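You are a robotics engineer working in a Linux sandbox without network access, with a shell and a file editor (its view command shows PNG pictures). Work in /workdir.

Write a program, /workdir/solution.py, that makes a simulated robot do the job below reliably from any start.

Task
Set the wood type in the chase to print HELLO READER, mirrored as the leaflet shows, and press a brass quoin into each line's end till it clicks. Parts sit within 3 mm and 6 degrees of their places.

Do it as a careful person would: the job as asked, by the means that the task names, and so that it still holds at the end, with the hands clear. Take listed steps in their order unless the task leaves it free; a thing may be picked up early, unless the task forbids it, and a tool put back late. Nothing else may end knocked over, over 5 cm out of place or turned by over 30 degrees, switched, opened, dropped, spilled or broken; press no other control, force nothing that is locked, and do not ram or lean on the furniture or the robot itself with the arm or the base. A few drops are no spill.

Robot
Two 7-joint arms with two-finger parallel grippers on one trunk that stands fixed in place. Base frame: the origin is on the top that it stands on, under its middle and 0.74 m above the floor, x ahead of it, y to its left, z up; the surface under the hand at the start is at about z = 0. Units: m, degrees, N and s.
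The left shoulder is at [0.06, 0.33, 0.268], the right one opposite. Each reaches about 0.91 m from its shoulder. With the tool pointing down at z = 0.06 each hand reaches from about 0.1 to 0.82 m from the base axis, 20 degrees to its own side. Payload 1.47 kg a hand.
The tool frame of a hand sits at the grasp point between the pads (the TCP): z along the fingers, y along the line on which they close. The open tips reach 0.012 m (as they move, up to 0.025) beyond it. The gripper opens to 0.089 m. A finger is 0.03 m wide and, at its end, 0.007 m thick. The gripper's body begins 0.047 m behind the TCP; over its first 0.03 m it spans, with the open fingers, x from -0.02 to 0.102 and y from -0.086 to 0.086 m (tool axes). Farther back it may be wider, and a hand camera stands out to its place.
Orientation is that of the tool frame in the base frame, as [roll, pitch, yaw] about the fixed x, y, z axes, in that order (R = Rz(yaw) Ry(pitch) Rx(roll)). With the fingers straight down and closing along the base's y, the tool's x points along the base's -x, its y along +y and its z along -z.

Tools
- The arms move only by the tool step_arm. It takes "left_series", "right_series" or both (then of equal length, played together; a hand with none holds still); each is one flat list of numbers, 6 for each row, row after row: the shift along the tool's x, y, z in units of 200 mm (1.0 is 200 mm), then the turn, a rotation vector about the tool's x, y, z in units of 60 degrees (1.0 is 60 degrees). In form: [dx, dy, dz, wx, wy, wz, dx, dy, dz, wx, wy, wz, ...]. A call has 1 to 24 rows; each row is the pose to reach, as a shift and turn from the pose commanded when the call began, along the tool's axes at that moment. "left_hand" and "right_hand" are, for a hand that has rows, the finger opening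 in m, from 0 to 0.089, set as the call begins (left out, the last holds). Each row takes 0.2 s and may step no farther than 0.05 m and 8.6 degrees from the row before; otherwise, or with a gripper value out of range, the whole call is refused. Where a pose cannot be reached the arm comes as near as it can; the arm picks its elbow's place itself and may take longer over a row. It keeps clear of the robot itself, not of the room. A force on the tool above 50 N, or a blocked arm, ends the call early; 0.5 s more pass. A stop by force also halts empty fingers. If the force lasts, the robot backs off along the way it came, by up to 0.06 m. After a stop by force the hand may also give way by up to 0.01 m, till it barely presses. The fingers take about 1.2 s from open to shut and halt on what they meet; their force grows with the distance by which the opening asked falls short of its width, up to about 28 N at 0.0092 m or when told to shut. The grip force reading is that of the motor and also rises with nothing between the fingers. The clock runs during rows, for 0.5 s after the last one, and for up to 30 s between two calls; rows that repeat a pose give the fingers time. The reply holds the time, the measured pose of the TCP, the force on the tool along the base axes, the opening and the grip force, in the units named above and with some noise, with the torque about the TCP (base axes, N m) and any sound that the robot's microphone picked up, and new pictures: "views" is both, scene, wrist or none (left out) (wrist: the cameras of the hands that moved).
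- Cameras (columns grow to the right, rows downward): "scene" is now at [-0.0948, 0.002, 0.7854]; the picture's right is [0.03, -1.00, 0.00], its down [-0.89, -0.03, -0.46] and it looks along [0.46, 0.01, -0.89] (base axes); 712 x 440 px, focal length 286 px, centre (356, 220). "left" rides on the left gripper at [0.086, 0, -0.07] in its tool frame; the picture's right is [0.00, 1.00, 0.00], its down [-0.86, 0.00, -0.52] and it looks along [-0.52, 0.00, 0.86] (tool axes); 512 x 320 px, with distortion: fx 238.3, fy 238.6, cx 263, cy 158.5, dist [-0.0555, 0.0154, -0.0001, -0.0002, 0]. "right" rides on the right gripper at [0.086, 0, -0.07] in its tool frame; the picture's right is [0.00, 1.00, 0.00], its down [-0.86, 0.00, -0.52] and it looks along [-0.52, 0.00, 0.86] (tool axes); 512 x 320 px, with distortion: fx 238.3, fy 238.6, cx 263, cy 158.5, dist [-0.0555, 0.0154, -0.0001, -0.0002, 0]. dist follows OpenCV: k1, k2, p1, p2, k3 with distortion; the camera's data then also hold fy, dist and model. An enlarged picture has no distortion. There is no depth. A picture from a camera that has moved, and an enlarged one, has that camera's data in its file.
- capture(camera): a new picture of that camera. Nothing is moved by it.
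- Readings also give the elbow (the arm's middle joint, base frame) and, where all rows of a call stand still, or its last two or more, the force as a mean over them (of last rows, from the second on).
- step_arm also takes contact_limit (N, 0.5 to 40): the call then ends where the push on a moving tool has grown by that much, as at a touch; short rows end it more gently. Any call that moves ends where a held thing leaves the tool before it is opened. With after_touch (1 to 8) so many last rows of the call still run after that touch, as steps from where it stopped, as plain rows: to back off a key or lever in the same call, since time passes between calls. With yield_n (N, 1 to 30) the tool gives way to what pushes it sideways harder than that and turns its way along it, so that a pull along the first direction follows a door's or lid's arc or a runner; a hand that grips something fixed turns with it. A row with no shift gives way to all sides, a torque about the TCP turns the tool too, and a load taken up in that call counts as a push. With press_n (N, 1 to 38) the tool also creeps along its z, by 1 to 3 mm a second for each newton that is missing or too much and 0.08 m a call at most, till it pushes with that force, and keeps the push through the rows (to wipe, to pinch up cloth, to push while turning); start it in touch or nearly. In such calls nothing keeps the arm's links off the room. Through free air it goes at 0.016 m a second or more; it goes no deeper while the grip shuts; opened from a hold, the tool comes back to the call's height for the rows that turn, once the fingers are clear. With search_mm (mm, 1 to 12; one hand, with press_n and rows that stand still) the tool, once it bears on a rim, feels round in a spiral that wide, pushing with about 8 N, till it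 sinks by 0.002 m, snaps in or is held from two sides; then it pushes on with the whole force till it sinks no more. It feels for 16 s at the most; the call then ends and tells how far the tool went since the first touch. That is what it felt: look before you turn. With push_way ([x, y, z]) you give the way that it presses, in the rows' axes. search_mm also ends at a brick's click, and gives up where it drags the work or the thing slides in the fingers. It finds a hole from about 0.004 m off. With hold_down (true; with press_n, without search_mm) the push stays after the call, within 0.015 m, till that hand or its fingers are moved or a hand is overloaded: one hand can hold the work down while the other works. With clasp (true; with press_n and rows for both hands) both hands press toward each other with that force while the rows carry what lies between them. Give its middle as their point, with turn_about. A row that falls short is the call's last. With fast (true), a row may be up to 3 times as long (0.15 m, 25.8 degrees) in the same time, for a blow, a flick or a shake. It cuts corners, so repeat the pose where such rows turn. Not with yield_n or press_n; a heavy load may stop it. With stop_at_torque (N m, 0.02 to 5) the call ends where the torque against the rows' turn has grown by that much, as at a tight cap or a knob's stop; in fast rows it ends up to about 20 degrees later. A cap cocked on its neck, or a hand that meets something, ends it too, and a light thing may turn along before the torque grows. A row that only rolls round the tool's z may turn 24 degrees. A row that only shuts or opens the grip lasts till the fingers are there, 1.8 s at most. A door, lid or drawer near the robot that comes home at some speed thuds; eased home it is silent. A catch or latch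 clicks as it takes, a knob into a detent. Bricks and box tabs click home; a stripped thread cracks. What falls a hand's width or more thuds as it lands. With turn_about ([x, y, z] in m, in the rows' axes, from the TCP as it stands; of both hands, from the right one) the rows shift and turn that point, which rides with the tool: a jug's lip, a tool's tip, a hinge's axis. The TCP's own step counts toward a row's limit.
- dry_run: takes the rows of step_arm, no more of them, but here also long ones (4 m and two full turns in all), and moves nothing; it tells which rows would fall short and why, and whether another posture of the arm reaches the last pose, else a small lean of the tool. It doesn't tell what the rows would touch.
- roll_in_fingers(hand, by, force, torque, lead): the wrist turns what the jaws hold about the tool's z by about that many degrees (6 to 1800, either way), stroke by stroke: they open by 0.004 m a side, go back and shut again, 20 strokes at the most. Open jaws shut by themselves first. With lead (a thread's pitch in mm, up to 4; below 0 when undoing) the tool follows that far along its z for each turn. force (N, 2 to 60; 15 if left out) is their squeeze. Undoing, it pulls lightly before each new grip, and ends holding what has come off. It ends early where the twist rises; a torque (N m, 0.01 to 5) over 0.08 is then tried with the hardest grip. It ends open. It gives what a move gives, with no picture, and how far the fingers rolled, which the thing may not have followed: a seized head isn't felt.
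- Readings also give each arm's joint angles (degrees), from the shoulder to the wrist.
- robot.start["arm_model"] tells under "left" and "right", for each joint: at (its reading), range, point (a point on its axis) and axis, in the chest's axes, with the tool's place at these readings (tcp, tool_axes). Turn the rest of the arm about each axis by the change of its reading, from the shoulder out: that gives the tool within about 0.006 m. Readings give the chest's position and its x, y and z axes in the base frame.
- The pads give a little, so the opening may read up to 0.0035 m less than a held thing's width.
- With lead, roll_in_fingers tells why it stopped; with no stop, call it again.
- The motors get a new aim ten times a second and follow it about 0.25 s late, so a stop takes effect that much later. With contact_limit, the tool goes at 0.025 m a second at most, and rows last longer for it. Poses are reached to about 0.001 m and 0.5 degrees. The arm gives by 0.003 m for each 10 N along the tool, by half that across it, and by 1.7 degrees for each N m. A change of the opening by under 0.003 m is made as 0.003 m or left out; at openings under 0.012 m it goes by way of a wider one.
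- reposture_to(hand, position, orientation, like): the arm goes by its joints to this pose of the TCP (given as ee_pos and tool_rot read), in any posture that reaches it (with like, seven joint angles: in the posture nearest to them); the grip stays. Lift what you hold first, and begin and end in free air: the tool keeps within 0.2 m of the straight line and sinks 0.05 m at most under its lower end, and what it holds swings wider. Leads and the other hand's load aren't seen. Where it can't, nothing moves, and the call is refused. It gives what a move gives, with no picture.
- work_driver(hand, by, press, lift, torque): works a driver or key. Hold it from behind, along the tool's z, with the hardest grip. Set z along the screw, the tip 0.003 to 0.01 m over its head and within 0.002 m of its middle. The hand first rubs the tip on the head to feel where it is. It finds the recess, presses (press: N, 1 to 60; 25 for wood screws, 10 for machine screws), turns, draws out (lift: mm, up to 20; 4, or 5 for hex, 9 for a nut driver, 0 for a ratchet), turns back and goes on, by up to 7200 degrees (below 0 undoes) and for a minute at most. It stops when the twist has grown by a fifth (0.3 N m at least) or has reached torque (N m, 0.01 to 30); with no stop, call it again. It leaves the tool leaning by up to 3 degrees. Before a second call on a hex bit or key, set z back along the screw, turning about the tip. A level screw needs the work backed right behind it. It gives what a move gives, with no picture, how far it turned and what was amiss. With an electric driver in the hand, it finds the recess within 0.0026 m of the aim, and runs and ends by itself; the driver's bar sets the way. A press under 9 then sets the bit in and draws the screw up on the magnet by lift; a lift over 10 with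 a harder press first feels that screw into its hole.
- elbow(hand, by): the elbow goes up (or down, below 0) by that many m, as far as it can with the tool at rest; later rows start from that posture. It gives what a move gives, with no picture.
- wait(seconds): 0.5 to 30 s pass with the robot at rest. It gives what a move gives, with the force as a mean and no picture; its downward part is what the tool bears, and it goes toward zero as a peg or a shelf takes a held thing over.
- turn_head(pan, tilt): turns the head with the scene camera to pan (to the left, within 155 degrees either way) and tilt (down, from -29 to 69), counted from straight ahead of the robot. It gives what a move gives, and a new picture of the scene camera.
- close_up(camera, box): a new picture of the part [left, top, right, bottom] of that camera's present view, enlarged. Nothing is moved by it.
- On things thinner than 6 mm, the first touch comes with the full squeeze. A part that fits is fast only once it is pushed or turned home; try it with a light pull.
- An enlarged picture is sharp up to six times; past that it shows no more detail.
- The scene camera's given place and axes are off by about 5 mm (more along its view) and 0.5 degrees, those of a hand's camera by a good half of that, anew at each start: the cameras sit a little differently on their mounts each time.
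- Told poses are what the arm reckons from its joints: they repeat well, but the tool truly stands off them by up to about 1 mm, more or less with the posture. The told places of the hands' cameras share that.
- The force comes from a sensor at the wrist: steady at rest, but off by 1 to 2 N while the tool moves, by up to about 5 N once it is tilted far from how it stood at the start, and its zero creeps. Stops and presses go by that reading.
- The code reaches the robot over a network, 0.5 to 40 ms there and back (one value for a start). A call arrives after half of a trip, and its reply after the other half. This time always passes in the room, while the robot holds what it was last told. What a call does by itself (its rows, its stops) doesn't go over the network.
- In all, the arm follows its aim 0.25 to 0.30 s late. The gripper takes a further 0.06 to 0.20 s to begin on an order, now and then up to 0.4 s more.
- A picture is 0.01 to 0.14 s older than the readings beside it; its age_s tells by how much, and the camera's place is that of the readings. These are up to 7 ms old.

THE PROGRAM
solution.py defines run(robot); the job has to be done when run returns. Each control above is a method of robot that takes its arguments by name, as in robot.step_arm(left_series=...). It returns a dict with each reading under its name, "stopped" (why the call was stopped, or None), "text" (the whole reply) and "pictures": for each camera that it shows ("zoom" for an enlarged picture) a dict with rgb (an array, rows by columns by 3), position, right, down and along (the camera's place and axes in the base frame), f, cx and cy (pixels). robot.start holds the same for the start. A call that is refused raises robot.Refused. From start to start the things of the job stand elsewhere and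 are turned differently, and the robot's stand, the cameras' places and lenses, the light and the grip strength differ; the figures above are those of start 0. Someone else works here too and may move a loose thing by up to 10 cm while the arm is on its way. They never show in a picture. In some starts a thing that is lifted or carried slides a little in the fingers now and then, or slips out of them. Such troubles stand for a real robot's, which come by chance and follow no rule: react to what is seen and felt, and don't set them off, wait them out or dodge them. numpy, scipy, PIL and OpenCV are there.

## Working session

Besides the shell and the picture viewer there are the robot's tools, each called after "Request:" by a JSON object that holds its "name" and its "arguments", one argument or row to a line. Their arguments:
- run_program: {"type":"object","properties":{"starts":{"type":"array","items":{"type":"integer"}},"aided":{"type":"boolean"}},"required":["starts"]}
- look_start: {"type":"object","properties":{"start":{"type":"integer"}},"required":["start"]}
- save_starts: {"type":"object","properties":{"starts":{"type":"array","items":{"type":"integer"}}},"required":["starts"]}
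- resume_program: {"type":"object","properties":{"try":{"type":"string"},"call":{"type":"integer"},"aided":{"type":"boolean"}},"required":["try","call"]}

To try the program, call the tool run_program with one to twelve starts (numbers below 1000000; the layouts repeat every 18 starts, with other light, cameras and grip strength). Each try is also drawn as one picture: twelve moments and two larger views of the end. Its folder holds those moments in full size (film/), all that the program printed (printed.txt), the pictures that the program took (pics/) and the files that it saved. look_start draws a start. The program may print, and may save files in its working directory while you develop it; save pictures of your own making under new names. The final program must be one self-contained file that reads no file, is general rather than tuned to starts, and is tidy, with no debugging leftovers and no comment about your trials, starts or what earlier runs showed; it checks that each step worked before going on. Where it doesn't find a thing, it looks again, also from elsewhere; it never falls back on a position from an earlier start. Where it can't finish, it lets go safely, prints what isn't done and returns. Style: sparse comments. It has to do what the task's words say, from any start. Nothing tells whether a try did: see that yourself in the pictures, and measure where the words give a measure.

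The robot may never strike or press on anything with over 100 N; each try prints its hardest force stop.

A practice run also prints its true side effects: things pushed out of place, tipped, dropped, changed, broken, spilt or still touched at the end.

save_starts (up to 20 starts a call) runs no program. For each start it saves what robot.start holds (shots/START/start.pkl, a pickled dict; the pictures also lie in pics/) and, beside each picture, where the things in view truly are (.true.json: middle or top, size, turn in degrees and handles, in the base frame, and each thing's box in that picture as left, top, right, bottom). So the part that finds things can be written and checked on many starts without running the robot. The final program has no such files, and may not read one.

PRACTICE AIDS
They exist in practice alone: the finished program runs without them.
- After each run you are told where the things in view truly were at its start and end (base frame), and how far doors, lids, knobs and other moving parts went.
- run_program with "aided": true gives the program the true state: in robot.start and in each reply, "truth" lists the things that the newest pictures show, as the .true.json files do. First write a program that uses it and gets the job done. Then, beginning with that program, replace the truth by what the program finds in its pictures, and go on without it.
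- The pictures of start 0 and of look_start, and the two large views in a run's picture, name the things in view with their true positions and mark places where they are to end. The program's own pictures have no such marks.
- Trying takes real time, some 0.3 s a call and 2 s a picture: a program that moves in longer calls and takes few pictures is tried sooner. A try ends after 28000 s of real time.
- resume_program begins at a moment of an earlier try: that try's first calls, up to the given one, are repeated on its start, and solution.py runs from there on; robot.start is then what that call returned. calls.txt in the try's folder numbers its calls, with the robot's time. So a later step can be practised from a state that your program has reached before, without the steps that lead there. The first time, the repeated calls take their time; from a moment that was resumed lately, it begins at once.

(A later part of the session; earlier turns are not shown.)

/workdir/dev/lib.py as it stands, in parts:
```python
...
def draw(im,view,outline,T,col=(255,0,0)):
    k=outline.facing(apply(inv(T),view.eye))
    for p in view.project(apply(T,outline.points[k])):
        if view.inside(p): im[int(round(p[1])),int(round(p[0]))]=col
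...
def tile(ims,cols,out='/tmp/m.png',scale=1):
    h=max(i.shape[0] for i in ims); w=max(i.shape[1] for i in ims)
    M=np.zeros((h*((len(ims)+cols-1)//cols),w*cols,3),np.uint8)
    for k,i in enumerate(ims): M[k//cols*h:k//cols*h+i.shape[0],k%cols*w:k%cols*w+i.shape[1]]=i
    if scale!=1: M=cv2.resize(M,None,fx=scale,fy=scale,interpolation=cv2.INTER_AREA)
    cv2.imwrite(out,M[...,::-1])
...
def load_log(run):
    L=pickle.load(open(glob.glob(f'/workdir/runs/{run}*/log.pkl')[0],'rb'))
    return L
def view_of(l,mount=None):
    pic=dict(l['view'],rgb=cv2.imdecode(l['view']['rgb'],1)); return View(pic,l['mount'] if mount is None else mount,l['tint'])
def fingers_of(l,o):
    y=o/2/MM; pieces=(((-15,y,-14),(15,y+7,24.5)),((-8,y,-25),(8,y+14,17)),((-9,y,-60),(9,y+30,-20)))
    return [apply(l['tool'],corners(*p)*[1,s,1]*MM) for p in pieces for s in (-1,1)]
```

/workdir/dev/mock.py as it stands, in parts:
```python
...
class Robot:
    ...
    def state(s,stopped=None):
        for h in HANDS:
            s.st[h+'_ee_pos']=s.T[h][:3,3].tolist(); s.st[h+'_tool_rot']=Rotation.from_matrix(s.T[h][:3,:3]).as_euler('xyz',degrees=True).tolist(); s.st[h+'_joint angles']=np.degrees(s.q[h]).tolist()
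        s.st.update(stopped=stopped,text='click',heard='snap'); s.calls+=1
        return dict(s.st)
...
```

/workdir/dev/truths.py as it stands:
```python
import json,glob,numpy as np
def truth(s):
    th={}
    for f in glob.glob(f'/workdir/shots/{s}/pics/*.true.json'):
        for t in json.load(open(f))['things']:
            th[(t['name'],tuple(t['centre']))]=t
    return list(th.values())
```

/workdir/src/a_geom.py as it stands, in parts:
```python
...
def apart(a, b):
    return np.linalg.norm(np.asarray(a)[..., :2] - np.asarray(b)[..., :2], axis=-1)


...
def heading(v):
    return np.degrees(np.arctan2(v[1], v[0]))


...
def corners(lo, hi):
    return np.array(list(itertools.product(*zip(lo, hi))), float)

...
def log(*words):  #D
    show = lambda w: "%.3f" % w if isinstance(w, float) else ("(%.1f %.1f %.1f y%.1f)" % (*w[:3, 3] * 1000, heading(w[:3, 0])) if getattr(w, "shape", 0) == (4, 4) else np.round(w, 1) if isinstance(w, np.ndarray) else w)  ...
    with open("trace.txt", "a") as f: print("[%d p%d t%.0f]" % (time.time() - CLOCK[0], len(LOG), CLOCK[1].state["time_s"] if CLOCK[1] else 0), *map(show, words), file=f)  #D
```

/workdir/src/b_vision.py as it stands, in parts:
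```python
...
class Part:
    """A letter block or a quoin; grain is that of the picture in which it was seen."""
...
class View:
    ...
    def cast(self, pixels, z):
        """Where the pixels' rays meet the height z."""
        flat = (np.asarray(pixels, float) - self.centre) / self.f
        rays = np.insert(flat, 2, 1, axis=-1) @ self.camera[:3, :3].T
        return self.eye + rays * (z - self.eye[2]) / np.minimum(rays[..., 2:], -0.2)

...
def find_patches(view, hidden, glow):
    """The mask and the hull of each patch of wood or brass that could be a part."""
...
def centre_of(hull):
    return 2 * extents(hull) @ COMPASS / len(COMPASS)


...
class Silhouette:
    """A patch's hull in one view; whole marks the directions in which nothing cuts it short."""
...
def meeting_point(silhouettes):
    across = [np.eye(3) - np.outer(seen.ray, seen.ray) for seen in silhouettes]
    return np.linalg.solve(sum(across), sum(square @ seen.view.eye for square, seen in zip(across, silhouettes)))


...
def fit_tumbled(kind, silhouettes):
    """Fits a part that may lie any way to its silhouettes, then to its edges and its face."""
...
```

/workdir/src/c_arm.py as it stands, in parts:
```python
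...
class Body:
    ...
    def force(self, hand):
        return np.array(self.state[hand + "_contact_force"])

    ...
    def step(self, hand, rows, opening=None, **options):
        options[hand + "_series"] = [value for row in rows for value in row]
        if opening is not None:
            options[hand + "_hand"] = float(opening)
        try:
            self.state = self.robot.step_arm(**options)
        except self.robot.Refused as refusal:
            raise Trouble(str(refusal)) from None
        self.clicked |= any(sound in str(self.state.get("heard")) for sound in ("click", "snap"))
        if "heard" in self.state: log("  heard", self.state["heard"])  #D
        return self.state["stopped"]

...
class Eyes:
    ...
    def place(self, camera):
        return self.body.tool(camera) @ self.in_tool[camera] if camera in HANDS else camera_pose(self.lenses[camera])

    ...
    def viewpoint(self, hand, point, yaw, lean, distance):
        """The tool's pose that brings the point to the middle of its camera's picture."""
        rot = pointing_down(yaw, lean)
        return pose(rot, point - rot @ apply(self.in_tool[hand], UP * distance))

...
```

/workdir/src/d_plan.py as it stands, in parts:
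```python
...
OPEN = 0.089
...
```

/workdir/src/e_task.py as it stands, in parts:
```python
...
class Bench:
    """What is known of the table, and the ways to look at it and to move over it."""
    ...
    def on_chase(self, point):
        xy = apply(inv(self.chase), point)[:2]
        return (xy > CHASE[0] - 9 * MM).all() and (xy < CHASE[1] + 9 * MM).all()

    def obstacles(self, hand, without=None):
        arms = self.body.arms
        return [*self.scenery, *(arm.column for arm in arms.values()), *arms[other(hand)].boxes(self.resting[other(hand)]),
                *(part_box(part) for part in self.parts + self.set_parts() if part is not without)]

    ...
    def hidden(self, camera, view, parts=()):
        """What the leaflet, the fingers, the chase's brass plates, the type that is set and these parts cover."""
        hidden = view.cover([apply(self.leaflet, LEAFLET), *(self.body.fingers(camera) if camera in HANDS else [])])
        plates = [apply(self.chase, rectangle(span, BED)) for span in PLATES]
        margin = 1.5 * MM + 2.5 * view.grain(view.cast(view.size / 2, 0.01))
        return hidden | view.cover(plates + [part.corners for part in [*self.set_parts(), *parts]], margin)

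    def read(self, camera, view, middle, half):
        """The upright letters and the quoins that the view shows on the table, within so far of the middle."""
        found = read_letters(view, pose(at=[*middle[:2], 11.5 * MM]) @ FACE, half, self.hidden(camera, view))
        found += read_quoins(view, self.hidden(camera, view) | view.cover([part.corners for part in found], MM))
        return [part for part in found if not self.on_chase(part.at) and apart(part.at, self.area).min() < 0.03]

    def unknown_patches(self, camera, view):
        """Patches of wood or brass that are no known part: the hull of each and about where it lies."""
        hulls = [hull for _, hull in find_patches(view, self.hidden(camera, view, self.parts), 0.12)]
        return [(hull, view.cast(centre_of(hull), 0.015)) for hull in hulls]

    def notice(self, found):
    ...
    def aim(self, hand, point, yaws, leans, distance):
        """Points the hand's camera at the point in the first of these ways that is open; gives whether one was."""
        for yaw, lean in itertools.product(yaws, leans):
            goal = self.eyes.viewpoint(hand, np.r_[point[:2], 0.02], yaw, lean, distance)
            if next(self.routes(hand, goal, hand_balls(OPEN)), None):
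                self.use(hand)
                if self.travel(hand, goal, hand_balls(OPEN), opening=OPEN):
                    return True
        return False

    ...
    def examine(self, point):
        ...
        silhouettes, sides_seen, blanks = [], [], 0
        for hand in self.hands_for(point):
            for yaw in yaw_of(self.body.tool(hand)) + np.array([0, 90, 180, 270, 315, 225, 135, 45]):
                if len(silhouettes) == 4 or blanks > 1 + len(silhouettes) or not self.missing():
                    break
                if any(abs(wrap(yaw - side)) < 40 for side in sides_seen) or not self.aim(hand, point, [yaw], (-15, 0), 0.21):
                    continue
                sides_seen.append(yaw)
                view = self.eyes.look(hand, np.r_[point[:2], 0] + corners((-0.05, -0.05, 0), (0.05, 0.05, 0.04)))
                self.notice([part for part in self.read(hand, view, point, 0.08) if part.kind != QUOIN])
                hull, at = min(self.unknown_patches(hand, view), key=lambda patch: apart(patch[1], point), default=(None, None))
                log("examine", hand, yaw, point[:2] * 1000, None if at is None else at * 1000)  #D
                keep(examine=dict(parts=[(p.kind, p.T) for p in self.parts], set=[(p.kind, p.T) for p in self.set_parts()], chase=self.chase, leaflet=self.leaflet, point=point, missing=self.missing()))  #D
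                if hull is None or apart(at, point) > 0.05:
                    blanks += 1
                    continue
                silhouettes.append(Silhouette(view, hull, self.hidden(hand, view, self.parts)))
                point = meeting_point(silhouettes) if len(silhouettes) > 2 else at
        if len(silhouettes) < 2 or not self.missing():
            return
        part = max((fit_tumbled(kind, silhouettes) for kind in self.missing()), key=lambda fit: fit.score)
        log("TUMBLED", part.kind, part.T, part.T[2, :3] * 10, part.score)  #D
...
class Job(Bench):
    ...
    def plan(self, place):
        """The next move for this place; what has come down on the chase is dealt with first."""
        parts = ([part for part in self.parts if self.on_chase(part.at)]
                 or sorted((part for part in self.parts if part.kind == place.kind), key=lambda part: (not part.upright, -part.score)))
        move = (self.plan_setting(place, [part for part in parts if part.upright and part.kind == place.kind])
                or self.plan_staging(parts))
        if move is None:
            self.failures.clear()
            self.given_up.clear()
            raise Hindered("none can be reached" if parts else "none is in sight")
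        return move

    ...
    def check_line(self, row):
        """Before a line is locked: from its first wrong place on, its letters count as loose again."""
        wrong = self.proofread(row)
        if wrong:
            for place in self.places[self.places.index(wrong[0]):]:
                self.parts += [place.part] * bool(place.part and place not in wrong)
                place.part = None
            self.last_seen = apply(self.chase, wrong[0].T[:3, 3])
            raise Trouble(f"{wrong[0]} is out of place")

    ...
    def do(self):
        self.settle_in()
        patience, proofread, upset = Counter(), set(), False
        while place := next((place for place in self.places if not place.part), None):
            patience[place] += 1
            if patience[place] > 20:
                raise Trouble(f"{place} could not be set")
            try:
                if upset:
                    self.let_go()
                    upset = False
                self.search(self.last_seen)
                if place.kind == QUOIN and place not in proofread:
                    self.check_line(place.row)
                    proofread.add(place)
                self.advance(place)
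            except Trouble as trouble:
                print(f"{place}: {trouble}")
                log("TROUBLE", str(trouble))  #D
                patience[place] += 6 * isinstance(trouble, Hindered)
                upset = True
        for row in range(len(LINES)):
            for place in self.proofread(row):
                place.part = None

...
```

View /tmp/e2.png

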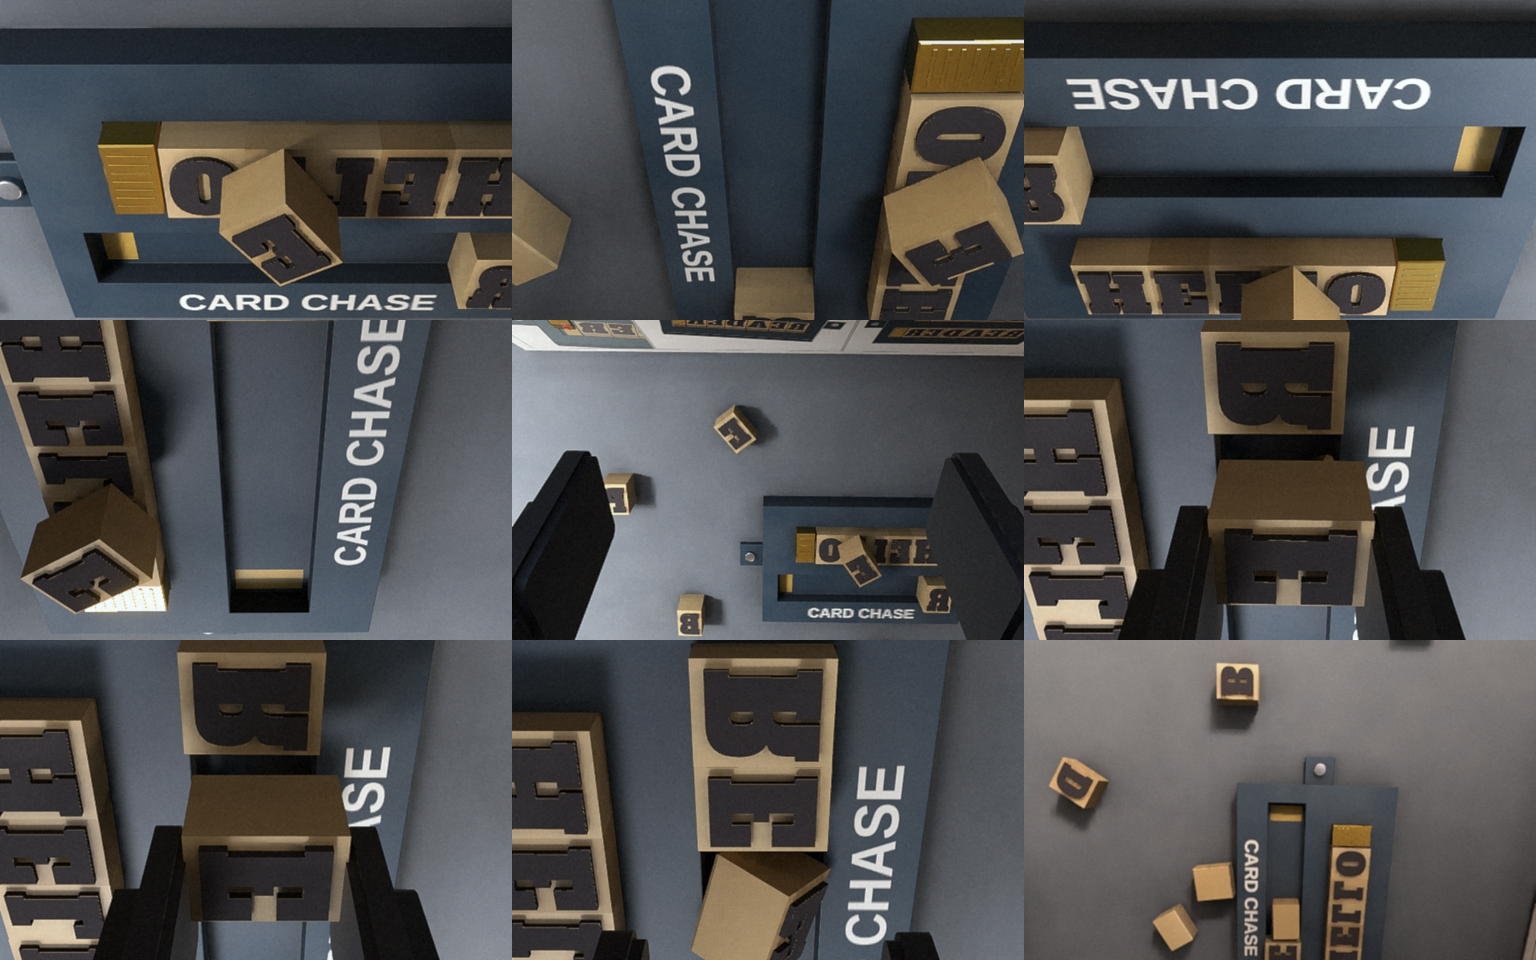

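```bash
cd /workdir; grep -n -i -E "force|block" runs/015_start112/calls.txt | cut -c1-220 | head; head -3 runs/015_start112/calls.txt | cut -c1-200; grep -n "stopped in" runs/015_start112/trace.txt | cut -c1-200; cat src/d_plan.py
```

```text
1 1.6 s step_arm
2 3.3 s step_arm
3 3.4 s dry_run
227:[468 p90 t451]   travel l 18 [103.  33. -62. 108.   5.  66. 110.] [ -5.  26.   9. -15.  -6.  11.  11.] stopped in row 12 (left hand): the held thing left the tool; the commanded pose is now the me
228:[468 p90 t451] TROUBLE stopped on the way: stopped in row 12 (left hand): the held thing left the tool; the commanded pose is now the measured one
673:[1316 p258 t1281]   travel r 35 [ 31.  -4. -18. 134.  12.  75.  22.] [  12.   37.   44.   33.  -11. -145.  -39.] stopped in row 12 (right hand): the held thing left the tool; the commanded pose is
674:[1316 p258 t1281] TROUBLE stopped on the way: stopped in row 12 (right hand): the held thing left the tool; the commanded pose is now the measured one
848:[1675 p331 t1640]   travel r 17 [  35.   64.   45.   72.  -14.  115. -148.] [ 1.  1. -1. -1. -0. -0. -1.] stopped in row 17 (right hand): the held thing left the tool; the commanded pose is now th
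849:[1675 p331 t1640] TROUBLE stopped on the way: stopped in row 17 (right hand): the held thing left the tool; the commanded pose is now the measured one

# ---------------------------------------------------------------- keeping clear

TIP = 24.5 * MM
OPEN = 0.089
HOVER = pose(at=[0, 0, -0.05])
PARKED = {hand: pose(pointing_down(0, 12), [0.27, y, 0.6]) for hand, y in zip(HANDS, (0.24, -0.24))}
PAD = np.stack(np.meshgrid(np.arange(-14, 15, 2), [0], np.arange(-12.5, 24, 2)), -1).reshape(-1, 3) * MM


def other(hand):
    return HANDS[1 - HANDS.index(hand)]


def balls(points, radius):
    return np.insert(np.array(points, float), 3, radius, axis=1)


@functools.cache
def hand_balls(opening):
    """Balls that fill a hand, in its tool frame; those behind the fingers include a margin."""
    y = opening / 2 / MM
    finger = np.vstack([balls([(x, y + 3.5, z) for x in (-12, -6, 0, 6, 12) for z in (21.5, 15, 7, -1, -11)], 4.5),
                        balls([(0, y + 7.5, z) for z in (11, 2, -8, -18)], 9),
                        balls([(0, y + 14, -30), (0, y / 2 + 36, -42), (0, y / 2 + 51, -52)], 16)])
    return np.vstack([finger, finger * [1, -1, 1, 1],
                      balls(box_points((-14, -43, -105), (24, 43, -55), 25), 18),
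                      balls([(-43, 0, -92), (-43, 0, -108), (70, 0, -100), (48, 0, -118)], 24),
                      balls([(92, 0, -80)], 31),
                      balls([(0, 0, z) for z in range(-135, -300, -30)], 51)]) * MM


def laden(part, hold, width):
    load = apply(inv(hold), box_points(-part.shape.half + 4 * MM, part.shape.half - 4 * MM, 12 * MM))
    return np.vstack([hand_balls(width), balls(load, 5 * MM)])


def box(T, low, high, radius=0.0):
    """An obstacle: its pose, half its size and the radius by which it is rounded out."""
    return T @ pose(at=np.add(low, high) / 2), np.subtract(high, low) / 2, radius


def rod(a, b, radius):
    way = np.subtract(b, a)
    return box(pose(Rotation.align_vectors([way], [UP])[0].as_matrix(), a), (0, 0, 0), UP * np.linalg.norm(way), radius)


def part_box(part):
    return part.T, part.shape.half + [0, 0, 0.5 * MM], 0.0


TABLE = box(np.eye(4), (-2, -2, -1), (2, 2, -2.5 * MM))
MAST = [box(np.eye(4), (-0.1, -0.025, 0.085), (0.075, 0.025, 0.1), 3 * MM), rod((0, 0, -0.1), (0, 0, 0.01), 0.06),
        rod((0, 0, 0), (0, 0, 0.1), 0.04), rod((0, 0, 0.1), (-0.095, 0, 0.785), 0.025)]
ELBOW_ROOM = np.array([[0, 0, 0.055, 0.055], [0, 0, 0.14, 0.115]])


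def clearance(boxes, centres, radii):
    """For each set of balls (the first axis of centres), its least gap to the obstacles, up to 12 mm."""
    gaps = np.ones(centres.shape[:2])
    bottoms, span = centres[..., 2] - radii, np.array([centres.min((0, 1)), centres.max((0, 1))])
    for T, half, radius in boxes:
        extent = np.abs(T[:3, :3]) @ half + radius + 12 * MM
        if (np.abs(T[:3, 3] - span.mean(0)) > extent + np.ptp(span, axis=0) / 2 + np.max(radii)).any():
            continue
        near = bottoms < T[2, 3] + extent[2]
        beyond = np.abs(apply(inv(T), centres[near])) - half
        distance = np.linalg.norm(np.maximum(beyond, 0), axis=1) + np.minimum(beyond.max(1, initial=-9), 0) - radius
        gaps[near] = np.minimum(gaps[near], distance)
    return np.minimum((gaps - radii).min(1), 12 * MM)


def room_for(boxes, poses, hand):
    poses = np.array(poses)
    return clearance(boxes, hand[:, :3] @ poses[:, :3, :3].transpose(0, 2, 1) + poses[:, None, :3, 3], hand[:, 3])


def room_for_arm(boxes, joints):
    shares = np.linspace(0, 1, 5)[:, None]
    links = [joints[:, a, None] * (1 - shares) + joints[:, b, None] * shares for a, b in ((2, 3), (3, 4), (4, 6))]
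    return clearance(boxes, np.concatenate(links, axis=1), 0.06)


def raised(T, hand, height):
    return shifted(T, UP * max(0, height - (apply(T, hand[:, :3])[:, 2] - hand[:, 3]).min()))


def backed_off(T):
    return shifted(T @ pose(at=UP * -0.03), UP * 0.025)


def detour(A, B, spin, hub, shares):
    """From A to B by way of the hub, where the tool turns from one share of its whole turn to the other."""
    if hub is None:
        return glide(A, B, spin=spin)
    rest = rotvec(A[:3, :3].T @ about("z", -spin) @ B[:3, :3])
    stops = [pose(about("z", spin * t) @ A[:3, :3] @ turn(rest * t), [*hub, (A[2, 3] + B[2, 3]) / 2]) for t in shares]
    return sum((glide(P, Q, spin=spin * share) for P, Q, share
                in zip([A, *stops], [*stops, B], np.diff([0, *shares, 1]))), [])


def routes(arm, q, A, B, hand, boxes, then=()):
    """Clear paths from A to B after which the arm can also pass the poses in then; each with its last posture."""
    ends = room_for(boxes, [A, B], hand)
    if ends[1] < 0 or not arm.may_reach(B):
        return
    short = wrap(yaw_of(B) - yaw_of(A))
    hubs = [(0.4, arm.shoulder[1] * 0.9), (0.33, 0)]
    if min(A[0, 3], B[0, 3]) < 0.05:
        hubs.insert(0, (-0.04, arm.shoulder[1] * 0.48))
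    ways = [(None, None), *itertools.product(hubs, [(0.5, 0.5), (0, 1), (0, 0), (1, 1)])]
    for (hub, shares), spin in itertools.product(ways, (short, short - np.copysign(360, short))):
        if not arm.may_spin(q, A, B, spin):
            continue
        last = None
        for height in (0.045, 0.12, 0.21, 0.31):
            tops = raised(A, hand, height), raised(B, hand, height)
            if last is not None and np.allclose(tops, last):
                continue
            last = tops
            path = distinct([A] + glide(A, tops[0]) + detour(*tops, spin, hub, shares) + glide(tops[1], B))[1:] or [B]
            leeway = [np.array([gap(T, end)[0] for T in path]) * 0.1 - 0.5 * MM for end in (A, B)]
            if (room_for(boxes, path, hand) < np.minimum(np.minimum(*(ends[:, None] + leeway)), 10 * MM)).any():
                continue
            reached = arm.follow(q, path + list(then))
            if reached is None:
                break
            links = room_for_arm([item for item in boxes if item is not arm.column], reached[1])
            if links.min() >= min(links[0], 0):
                yield path, reached[0]
                break


def distinct(path):
    return path[:1] + [B for A, B in zip(path, path[1:]) if not np.allclose(A, B, atol=1e-4)]


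# ---------------------------------------------------------------- ways to hold a part

class Move:
    """How a hand takes a part; hold is the tool's pose in the part's frame.

    The part goes into the chase, turned by facing, or else onto the table with its axes rolled.
    """

    def __init__(self, hand, part, hold, opening, facing=None, rolled=None):
        self.hand, self.part, self.hold, self.opening = hand, part, hold, opening
        self.facing, self.rolled = facing, rolled
        self.width = round(2 * np.abs(hold[:3, 1]) @ part.shape.half, 4)

    def over(self, T):
        return T @ self.facing @ self.hold

    @property
    def pick(self):
        return self.part.T @ self.hold

    @property
    def load(self):
        return laden(self.part, self.hold, self.width)

    def lifted(self, boxes):
        """Where the hand takes the part first: straight up, or back along the fingers under an overhang."""
        ways = [shifted(self.pick, UP * 0.035), shifted(self.pick @ HOVER, UP * 0.005)]
        return ways[int(np.argmax(room_for(boxes, ways, self.load) + [3 * MM, 0]))]


def setting_holds(part):
    """Upright holds across the part's length, the pads a little behind the side that will meet its neighbour."""
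    x, _, z = part.shape.half
    for cost, back in enumerate((3, 1, 7)):
        for yaw in (0, 180):
            yield cost, pose(pointing_down(yaw), [x - (back + 15) * MM, 0, (13 if part.kind == QUOIN else 12) * MM - z + TIP])


def staging_holds(part, boxes):
    """Holds at any lean, by cost, each with its opening and the axes, rolled toward upright, in which the part is set down."""
    found = []
    for axis, side in itertools.product(np.flatnonzero(np.abs(part.T[2, :3]) < 0.6), (-1, 1)):
        line, width = side * part.T[:3, axis], 2 * part.shape.half[axis]
        yaw, across, level_line = heading(line) + 90, np.arange(3) != axis, unit(line * [1, 1, 0])
        bank = Rotation.align_vectors([line], [level_line])[0].as_matrix()
        level = levelled(bank.T @ part.T[:3, :3])
        for roll, lean in itertools.product((0, 82, -82), (0, 10, -10, 20, -20, 28, -28, 36, 45, 54, 62)):
            rolled = turn(level_line * np.radians(roll)) @ level
            if roll and rolled[2, 2] < level[2, 2] + 0.5:
                continue
            rot = bank @ pointing_down(yaw, lean)
            low = part.corners[:, 2].min() + 15 * MM * abs(rot[2, 0])
            picks = [pose(rot, part.at + bank @ (UP * (low + rise * MM - part.at[2]) + about("z", yaw)[:, 0] * aside * MM)
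                          - rot[:, 2] * TIP) for rise in (1.5, 6, 11, 16, 21) for aside in range(-16, 17, 4)]
            holds = inv(part.T) @ np.array(picks)
            overlap = np.array([4 * (np.abs(apply(hold, PAD)) < part.shape.half)[:, across].all(1).sum() for hold in holds])
            puts = part.shape.resting(rolled, [0, 0]) @ holds
            leans = abs(lean) + np.degrees(np.arccos(np.clip(-puts[0, 2, 2], -1, 1)))
            for cost, spare in enumerate((12 * MM, 6 * MM)):
                hand = hand_balls(round(width + spare, 3))
                fits = (overlap > 90) & (room_for(boxes, picks, hand) > 0.5 * MM) & (room_for([TABLE], puts, hand) > 2.5 * MM)
                if fits.any():
                    best = np.argmax(np.minimum(overlap, 260) * fits)
                    cost += leans / 60 - min(overlap[best], 260) / 150 + 4 * (rolled[2, 2] < 0.9) * (not roll)
                    found.append((cost, holds[best], round(width + spare, 3), rolled))
                    break
    return sorted(found, key=lambda item: item[0])
```

```bash
cd /workdir/dev; ls; cat syn.py | head -60; cat mock.py | head -80
```

```text
base.py
cal.py
cal2.py
cal3.py
chan.py
glyphs.pkl
glyphs.py
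grip.py
h2.py
h3.py
held.py
hov.py
k1.py
k2.py
kin.py
lib.py
meas1.py
meas2.py
meas3.py
miss.py
mock.py
mont.py
noway.py
o11.py
plan_test.py
q2.py
quoin_test.py
read_test.py
seg.py
syn.py
t1.py
t2.py
test_line.py
truths.py
v1.py
v2.py
v3.py
v4.py
v5.py
v6.py
v7.py
why.py
from lib import *
# a smoke test of fit_tumbled on drawn boxes
rng=np.random.default_rng(1)
def cam(yaw,P):
    rot=pointing_down(yaw,-15)@np.array([[0,1,0],[-0.857,0,-0.515],[-0.515,0,0.857]]).T
    return dict(position=P-rot[:,2]*0.21,right=rot[:,0],down=rot[:,1],along=rot[:,2],f=570,cx=256,cy=160)
for k in range(6):
    kind='EQLAQH'[k].replace('Q',QUOIN); sh=SHAPES[kind]; T=sh.resting(Rotation.random(random_state=k).as_matrix(),[0.3,0]); S=[]
    for yaw in (0,90,180,270):
        pic=cam(yaw,np.array([0.305,0.004,0.02])); pic['rgb']=np.full((320,512,3),90,np.uint8); v=View(pic,I4,0)
        px=v.project(apply(T,sh.corners)); cv2.fillConvexPoly(pic['rgb'],cv2.convexHull((px*16).astype(np.int32)),(200,150,70),cv2.LINE_AA,4); v=View(pic,I4,0)
        hid=np.zeros((320,512),bool); S+=[Silhouette(v,h,hid) for m,h in find_patches(v,hid,0.12)]
    t=time.time(); p=fit_tumbled(kind,S); print(kind,len(S),(p.at-T[:3,3])*1000,np.abs(inv(T)@p.T)[:3,:3].max(0),np.diag(inv(T)@p.T)[:3],p.score,time.time()-t)
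from lib import *
import os
os.makedirs('/tmp/mock',exist_ok=True); os.chdir('/tmp/mock')
class Refused(Exception): pass
class Robot:
    Refused=Refused
    def __init__(s,start):
        s.start=pickle.load(open(f'/workdir/shots/{start}/start.pkl','rb')); s.st=dict(s.start)
        s.K={h:Kinematics(s.start,h) for h in HANDS}; s.q={h:np.radians(s.start[h+'_joint angles']) for h in HANDS}
        s.T={h:s.K[h].forward(s.q[h])[0] for h in HANDS}; s.calls=0; s.width=None
    def state(s,stopped=None):
        for h in HANDS:
            s.st[h+'_ee_pos']=s.T[h][:3,3].tolist(); s.st[h+'_tool_rot']=Rotation.from_matrix(s.T[h][:3,:3]).as_euler('xyz',degrees=True).tolist(); s.st[h+'_joint angles']=np.degrees(s.q[h]).tolist()
        s.st.update(stopped=stopped,text='click',heard='snap'); s.calls+=1
        return dict(s.st)
    def step_arm(s,**o):
        for h in HANDS:
            if h+'_series' in o:
                rows=np.array(o[h+'_series']).reshape(-1,6); assert len(rows)<=24
                path=[s.T[h]@pose(turn(np.radians(r[3:]*60)),r[:3]*0.2) for r in rows]
                for A,B in zip([s.T[h]]+path,path):
                    d,a=gap(A,B); assert d<=0.05 and a<=8.6,(d,a)
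                f=s.K[h].follow(s.q[h],path)
                if f is None:
                    import traceback; n=max(k for k in range(len(path)) if k==0 or s.K[h].follow(s.q[h],path[:k])); print('   mock: unreachable',[x.name for x in traceback.extract_stack()][-6:-1],n,len(path),np.degrees(s.K[h].follow(s.q[h],path[:n])[0]).round(),path[n][:3,3]); return s.state('blocked')
                s.q[h]=f[0]; s.T[h]=path[-1]; s.st['time_s']+=0.5+0.2*len(rows)
                if h+'_hand' in o:
                    want=o[h+'_hand']; shut=s.width is not None and want<s.width-0.005
                    s.st[h+'_opening']=s.width if shut else want; s.st[h+'_gripper_force']=25 if shut else 0
        return s.state()
    def dry_run(s,**o): return dict(text='ok')
    def elbow(s,hand,by):
        K=s.K[hand]; q=s.q[hand]
        for _ in range(200):
            T,p,a=K.forward(q); J=np.vstack([np.cross(a,T[:3,3]-p).T,a.T]); n=np.linalg.svd(J)[2][-1]
            z=[K.forward(q+n*d)[1][3,2] for d in (-0.02,0,0.02)]
            if np.argmax(z)==1: break
            f=K.follow(q+n*0.02*(np.argmax(z)-1),[s.T[hand]])
            if f is None: break
            q=f[0]
        s.q[hand]=q; return s.state()
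```

```bash
cd /workdir/dev; cat > exam.py <<'E'
from lib import *
import types
def bench_of(ex,l):
    b=Bench.__new__(Bench); b.chase=ex['chase']; b.leaflet=ex['leaflet']
    b.parts=[Part(k,T) for k,T in ex['parts']]; b.set_parts=lambda:[Part(k,T) for k,T in ex['set']]
    b.body=types.SimpleNamespace(fingers=lambda h:fingers_of(l,OPEN)); return b
def sil(L,ps,near):
    out=[];ims=[]
    for p in ps:
        l=L[p-1]; ex=L[p]['examine']; b=bench_of(ex,l); v=view_of(l)
        hid=b.hidden(l['camera'],v,b.parts); pa=b.unknown_patches(l['camera'],v)
        im=v.rgb.astype(np.uint8).copy(); im[hid]=im[hid]*0.6+[0,0,60]
        for h,at in pa: cv2.polylines(im,[h],True,(0,255,0),1)
        ims.append((im,v))
        if pa:
            h,at=min(pa,key=lambda q:apart(q[1],near)); print(p,at*1000); out.append(Silhouette(v,h,hid))
    return out,ims
if __name__=='__main__':
    L=load_log('015_start112')
    for ps in ((161,163,165,167),(201,203,205,207)):
        S,ims=sil(L,ps,np.array([.344,.032,0])); print(meeting_point(S)*1000)
        p=fit_tumbled('E',S); print(p.at*1000,p.T[2,:3],heading(p.T[:3,0]),p.score)
        for im,v in ims: draw(im,v,p.shape.outline,p.T)
        ALL=[i for i,v in ims] if ps[0]==161 else ALL+[i for i,v in ims]
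    tile(ALL,4,'/tmp/e3.png',0.8)
E
python exam.py
```

```text
161 [294.48  30.26  15.  ]
163 [374.    -1.75  15.  ]
167 [370.83  76.01  15.  ]
[352.75  34.32  51.77]
[343.39  32.15  43.03] [ 0.02 -0.05  1.  ] -56.31112496259853 1.085497343110224
201 [302.28  32.33  15.  ]
203 [372.43  -2.85  15.  ]
205 [391.03  31.29  15.  ]
207 [368.91  74.54  15.  ]
[349.84  32.02  49.23]
[342.82  31.28  43.04] [ 0.02 -0.02  1.  ] -54.97306968857413 1.1208709444759783
```

View /tmp/e3.png

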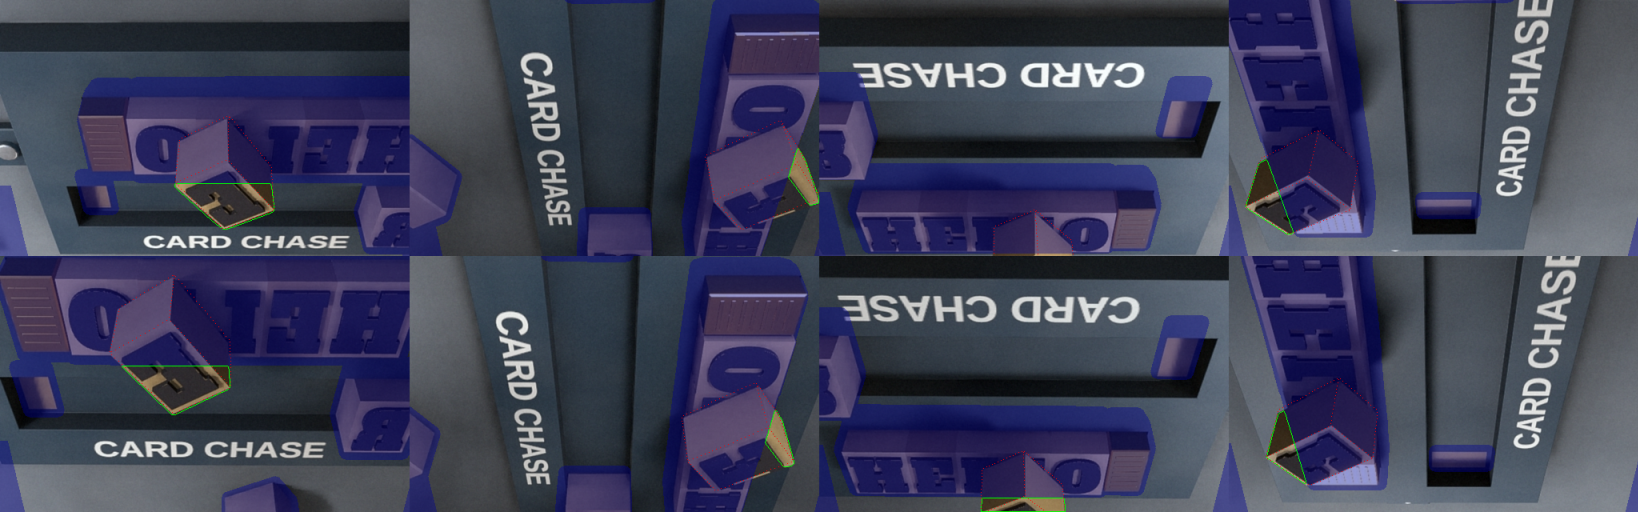

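```bash
cd /workdir; cp -r src /tmp/src_015; python - <<'E'
import re
def sub(path,a,b,n=1):
    s=open(path).read(); assert s.count(a)==n,(a,s.count(a)); open(path,'w').write(s.replace(a,b))
e='src/e_task.py'; v='src/b_vision.py'
sub(e,'''        hulls = [hull for _, hull in find_patches(view, self.hidden(camera, view, self.parts), 0.12)]
        return [(hull, view.cast(centre_of(hull), 0.015)) for hull in hulls]
''','''        for _, hull in find_patches(view, self.hidden(camera, view, self.parts), 0.12):
            yield hull, view.cast(centre_of(hull), self.likely_height(view.cast(centre_of(hull), 0.035)))
''')
sub(e,'''    def obstacles(self, hand, without=None):''','''    def likely_height(self, point):
        """That of the middle of a part which has come down there."""
        return 0.035 if self.on_chase(point) else 0.015

    def obstacles(self, hand, without=None):''')
sub(e,"goal = self.eyes.viewpoint(hand, np.r_[point[:2], 0.02], yaw, lean, distance)","goal = self.eyes.viewpoint(hand, np.r_[point[:2], self.likely_height(point)], yaw, lean, distance)")
sub(e,"corners((-0.05, -0.05, 0), (0.05, 0.05, 0.04)))","corners((-0.05, -0.05, 0), (0.05, 0.05, 0.055)))")
sub(e,"if hull is None or apart(at, point) > 0.05:","if hull is None or apart(at, point) > 0.06:")
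sub(e,'''            self.failures.clear()
            self.given_up.clear()
''','''            self.failures.clear()
''')
sub(e,'''                patience[place] += 6 * isinstance(trouble, Hindered)
''','''                patience[place] += 6 if isinstance(trouble, Hindered) else 0
                self.given_up.clear()
''')
sub(e,'''                self.parts += [place.part] * bool(place.part and place not in wrong)
''','''                if place.part and place not in wrong:
                    self.parts.append(place.part)
''')
sub('src/c_arm.py','''        if "heard" in self.state: log''','''        if self.state["stopped"] and "contact_limit" not in options: log("  STOP", self.state["stopped"], self.force(hand))  #D
        if "heard" in self.state: log''')
E
cat src/a_geom.py; cat build.py
```

```text
"""Sets HELLO READER in the chase, mirrored, and locks each line with a brass quoin."""
import contextlib
import functools
import itertools
from collections import Counter

import cv2
import numpy as np
from scipy.ndimage import map_coordinates, percentile_filter
from scipy.spatial.transform import Rotation

MM = 0.001
HANDS = ("left", "right")
CAMERAS = ("scene", *HANDS)
UP = np.array([0.0, 0.0, 1.0])


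class Trouble(Exception):
    """A step did not work; the part in work is looked for and tried anew."""


class Hindered(Trouble):
    """No move is open at all."""


# ---------------------------------------------------------------- poses

def pose(rot=None, at=(0, 0, 0)):
    T = np.eye(4)
    if rot is not None:
        T[:3, :3] = rot
    T[:3, 3] = at
    return T


def turn(vector):
    return cv2.Rodrigues(np.asarray(vector, float))[0]


def rotvec(rot):
    return Rotation.from_matrix(rot).as_rotvec()


def about(axis, degrees):
    return turn(np.eye(3)["xyz".index(axis)] * np.radians(degrees))


def inv(T):
    return pose(T[:3, :3].T, -T[:3, :3].T @ T[:3, 3])


def apply(T, points):
    return np.asarray(points, float) @ T[:3, :3].T + T[:3, 3]


def shifted(T, by):
    return pose(T[:3, :3], T[:3, 3] + by)


def nudged(T, twist):
    """T shifted by twist[:3] and turned in place by twist[3:], both in base axes."""
    return pose(turn(twist[3:]) @ T[:3, :3], T[:3, 3] + twist[:3])


def gap(A, B):
    """Distance (m) and angle (degrees) between two poses."""
    cosine = (np.sum(A[:3, :3] * B[:3, :3]) - 1) / 2
    return np.linalg.norm(A[:3, 3] - B[:3, 3]), np.degrees(np.arccos(np.clip(cosine, -1, 1)))


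def unit(v):
    return v / np.maximum(np.linalg.norm(v, axis=-1, keepdims=True), 1e-12)


def apart(a, b):
    return np.linalg.norm(np.asarray(a)[..., :2] - np.asarray(b)[..., :2], axis=-1)


def levelled(rot):
    """These axes, tipped till the steepest of them is vertical."""
    steepest = rot[:, np.abs(rot[2]).argmax()]
    return Rotation.align_vectors([UP * np.sign(steepest[2])], [steepest])[0].as_matrix() @ rot


def heading(v):
    return np.degrees(np.arctan2(v[1], v[0]))


def wrap(degrees):
    return (degrees + 180) % 360 - 180


def pointing_down(yaw, lean=0.0):
    """Tool axes with x toward yaw; a positive lean raises the camera's side."""
    return about("z", yaw) @ np.diag([1.0, -1.0, -1.0]) @ about("y", lean)


def yaw_of(T):
    return heading(T[:3, 1]) + 90


def glide(A, B, step=0.04, spin=None):
    """Poses from A (left out) to B; spin is the turn about the vertical, which may go the long way."""
    if spin is None:
        spin = wrap(yaw_of(B) - yaw_of(A))
    rest = rotvec(A[:3, :3].T @ about("z", -spin) @ B[:3, :3])
    angle = np.linalg.norm(np.degrees(A[:3, :3] @ rest) + UP * spin)
    n = max(1, int(np.ceil(max(gap(A, B)[0] / step, angle / 7.0, abs(spin) / 7.0))))
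    return [pose(about("z", spin * t) @ A[:3, :3] @ turn(rest * t), A[:3, 3] + (B[:3, 3] - A[:3, 3]) * t)
            for t in np.arange(1, n + 1) / n]


def box_points(lo, hi, spacing):
    lo, hi = np.asarray(lo, float), np.asarray(hi, float)
    ticks = [np.linspace(a, b, int(np.ceil((b - a) / spacing)) + 1) for a, b in zip(lo, hi)]
    grid = np.stack(np.meshgrid(*ticks, indexing="ij"), -1).reshape(-1, 3)
    return grid[(np.isclose(grid, lo) | np.isclose(grid, hi)).any(1)]


def corners(lo, hi):
    return np.array(list(itertools.product(*zip(lo, hi))), float)

import pickle, time  #D
LOG, CLOCK = [], [time.time(), None]  #D
def keep(**item):  #D
    item["view"] = dict(item["view"], rgb=cv2.imencode(".png", item["view"]["rgb"])[1]) if "view" in item else None  #D
    LOG.append(item)  #D
def log(*words):  #D
    show = lambda w: "%.3f" % w if isinstance(w, float) else ("(%.1f %.1f %.1f y%.1f)" % (*w[:3, 3] * 1000, heading(w[:3, 0])) if getattr(w, "shape", 0) == (4, 4) else np.round(w, 1) if isinstance(w, np.ndarray) else w)  #D
    with open("trace.txt", "a") as f: print("[%d p%d t%.0f]" % (time.time() - CLOCK[0], len(LOG), CLOCK[1].state["time_s"] if CLOCK[1] else 0), *map(show, words), file=f)  #D
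import glob,sys,re
text="".join(open(f).read().rstrip("\n")+"\n\n" for f in sorted(glob.glob('/workdir/src/[a-y]_*.py'))).rstrip("\n")+"\n"
if len(sys.argv)>1 and sys.argv[1]=='drop': text+=open('/workdir/src/z_dev.py').read()
if len(sys.argv)>1 and sys.argv[1]=='final':
    text="".join(l for l in text.splitlines(True) if not l.rstrip().endswith('#D'))
    text=re.sub(r"\n{4,}","\n\n\n",text)
compile(text,'solution.py','exec')
open('/workdir/solution.py','w').write(text)
print(len(text.splitlines()),'lines')
```

```bash
cd /workdir; python build.py drop; cd dev; OYAW=42 timeout 500 python plan_test.py 11 3 2>&1 | tail -8 | cut -c1-200
```

```text
1926 lines
11 l[135, 45, -45] r[-45, 135, 215] Hr Er Lr Lr Or*45 (25s) Or qr*-20 qr Rr El Al*-10 (30s) Al Dl El Rl qr*-20 qr | 71s calls 198 sim 391
3 l[135, 45, -45] r[-45, 45, 135] Hr Er Lr Lr Ol*0 (9s) Ol qr*-20 qr Rr Er Al Dl El Rl qr*-20 qr | 28s calls 188 sim 384
```

Request:
{"name": "run_program", "arguments": {
  "starts": [114,29],
  "aided": true
}}

```text
start 114: the program ran to its end; ended at 1420 s after 1038 calls; force stops 0; side effects: none; picture: runs/016_start114/film.png
truly, at the start (base frame, m): letter h block middle [0.189, 0.282, 0.012], turned -63.0 degrees; letter e block middle [0.451, 0.073, 0.012], turned 44.0 degrees; letter l block middle [0.189, 0.097, 0.012], turned 155.0 degrees; letter l block middle [0.112, 0.109, 0.012], turned 170.0 degrees; letter o block middle [0.408, 0.137, 0.012], turned 102.0 degrees; letter r block middle [0.185, 0.219, 0.012], turned 75.0 degrees; letter e block middle [0.531, 0.386, 0.012], turned -59.0 degrees; letter a block middle [0.199, -0.072, 0.012], turned -19.0 degrees; letter d block middle [0.377, 0.492, 0.012], turned -176.0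 degrees; letter e block middle [0.33, -0.137, 0.012], turned 117.0 degrees; letter r block middle [0.429, 0.204, 0.012], turned -67.0 degrees; brass quoin middle [0.404, -0.05, 0.008], turned 79.0 degrees; brass quoin middle [0.486, 0.132, 0.008], turned -25.0 degrees; letter p block middle [0.387, 0.345, 0.012], turned -89.0 degrees; type leaflet middle [0.628, 0.115, 0.133], turned -91.0 degrees; letter b block middle [0.253, 0.285, 0.012], turned -90.0 degrees
truly, at the end (base frame, m): letter h block middle [0.344, 0.07, 0.02], turned -90.0 degrees; letter e block middle [0.344, 0.093, 0.02], turned -90.0 degrees; letter l block middle [0.344, 0.133, 0.02], turned -90.0 degrees; letter l block middle [0.344, 0.114, 0.02], turned -90.0 degrees; letter o block middle [0.344, 0.155, 0.02], turned 90.0 degrees; letter r block middle [0.292, 0.053, 0.02], turned -90.0 degrees; letter e block middle [0.345, 0.135, 0.043], turned -8.0 degrees; letter a block middle [0.288, 0.107, 0.025], turned -90.0 degrees; letter d block middle [0.377, 0.492, 0.012], turned -176.0 degrees; letter e block middle [0.292, 0.075, 0.02], turned -90.0 degrees; letter r block middle [0.429, 0.204, 0.012], turned -67.0 degrees; brass quoin middle [0.344, 0.177, 0.018], turned -90.0 degrees; brass quoin middle [0.486, 0.132, 0.008], turned -25.0 degrees
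the H of HELLO: let fall
the E of HELLO: let fall
the E of HELLO: the grip missed
the L of HELLO: let fall
the L of HELLO: let fall
the O of HELLO: let fall
the quoin of HELLO: let fall
the R of READER: let fall
the R of READER: the fingers met something
the E of READER: let fall
the A of READER: let fall
the A of READER: none can be reached
the A of READER: none can be reached
the A of READER: none can be reached
Stopped: the A of READER could not be set
Not done: the A of READER, the D of READER, the E of READER, the R of READER, the quoin of READER

start 29: the program ran to its end; ended at 525 s after 323 calls; force stops 0; side effects: none; picture: runs/016_start29/film.png
truly, at the start (base frame, m): letter h block middle [0.269, 0.055, 0.012], turned -132.0 degrees; letter e block middle [0.159, -0.15, 0.012], turned 2.0 degrees; letter l block middle [0.387, -0.229, 0.012], turned 124.0 degrees; letter l block middle [0.506, -0.279, 0.012], turned 157.0 degrees; letter r block middle [0.596, -0.204, 0.012], turned 90.0 degrees; letter e block middle [0.357, 0.005, 0.012], turned 121.0 degrees; letter a block middle [0.201, -0.342, 0.012], turned 130.0 degrees; letter d block middle [0.188, 0.042, 0.012], turned -177.0 degrees; letter e block middle [0.194, -0.211, 0.012], turned 125.0 degrees; letter r block middle [0.086, -0.13, 0.012], turned 107.0 degrees; brass quoin middle [0.465, -0.128, 0.008], turned -74.0 degrees; brass quoin middle [0.356, -0.324, 0.008], turned 104.0 degrees; type leaflet middle [0.565, 0.041, 0.133], turned -44.0 degrees; letter f block middle [0.437, -0.362, 0.012], turned -50.0 degrees; blue ball bead middle [0.509, -0.426, 0.016], turned -45.0 degrees; pen end knob middle [0.543, -0.392, 0.016], turned -45.0 degrees
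truly, at the end (base frame, m): letter h block middle [0.335, -0.132, 0.02], turned 135.0 degrees; letter e block middle [0.159, -0.15, 0.012], turned 2.0 degrees; letter l block middle [0.291, -0.087, 0.02], turned -45.0 degrees; letter l block middle [0.304, -0.101, 0.02], turned -45.0 degrees; letter r block middle [0.596, -0.204, 0.012], turned 90.0 degrees; letter e block middle [0.401, -0.173, 0.011], turned 141.0 degrees; letter a block middle [0.201, -0.342, 0.012], turned 130.0 degrees; letter d block middle [0.188, 0.042, 0.012], turned -177.0 degrees; letter e block middle [0.318, -0.115, 0.02], turned -45.0 degrees; letter r block middle [0.086, -0.13, 0.012], turned 107.0 degrees; brass quoin middle [0.465, -0.128, 0.008], turned -74.0 degrees; brass quoin middle [0.356, -0.324, 0.008], turned 104.0 degrees
the H of HELLO: let fall
the H of HELLO: stopped on the way: stopped in row 10 (left hand): the arm was blocked (forearm on something outside); the commanded pose is now the measured one
the H of HELLO: stopped on the way: stopped in row 4 (left hand): the arm was blocked (forearm on something outside); the commanded pose is now the measured one
the H of HELLO: stopped on the way: stopped in row 9 (left hand): the arm was blocked (forearm on something outside); the commanded pose is now the measured one
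the H of HELLO: stopped on the way: stopped in row 3 (left hand): the arm was blocked (forearm on something outside); the commanded pose is now the measured one
the H of HELLO: the fingers met something
the H of HELLO: the grip missed
the E of HELLO: let fall
the L of HELLO: let fall
the L of HELLO: let fall
the O of HELLO: none can be reached
the O of HELLO: none can be reached
the O of HELLO: none can be reached
Stopped: the O of HELLO could not be set
Not done: the O of HELLO, the quoin of HELLO, the R of READER, the E of READER, the A of READER, the D of READER, the E of READER, the R of READER, the quoin of READER
```

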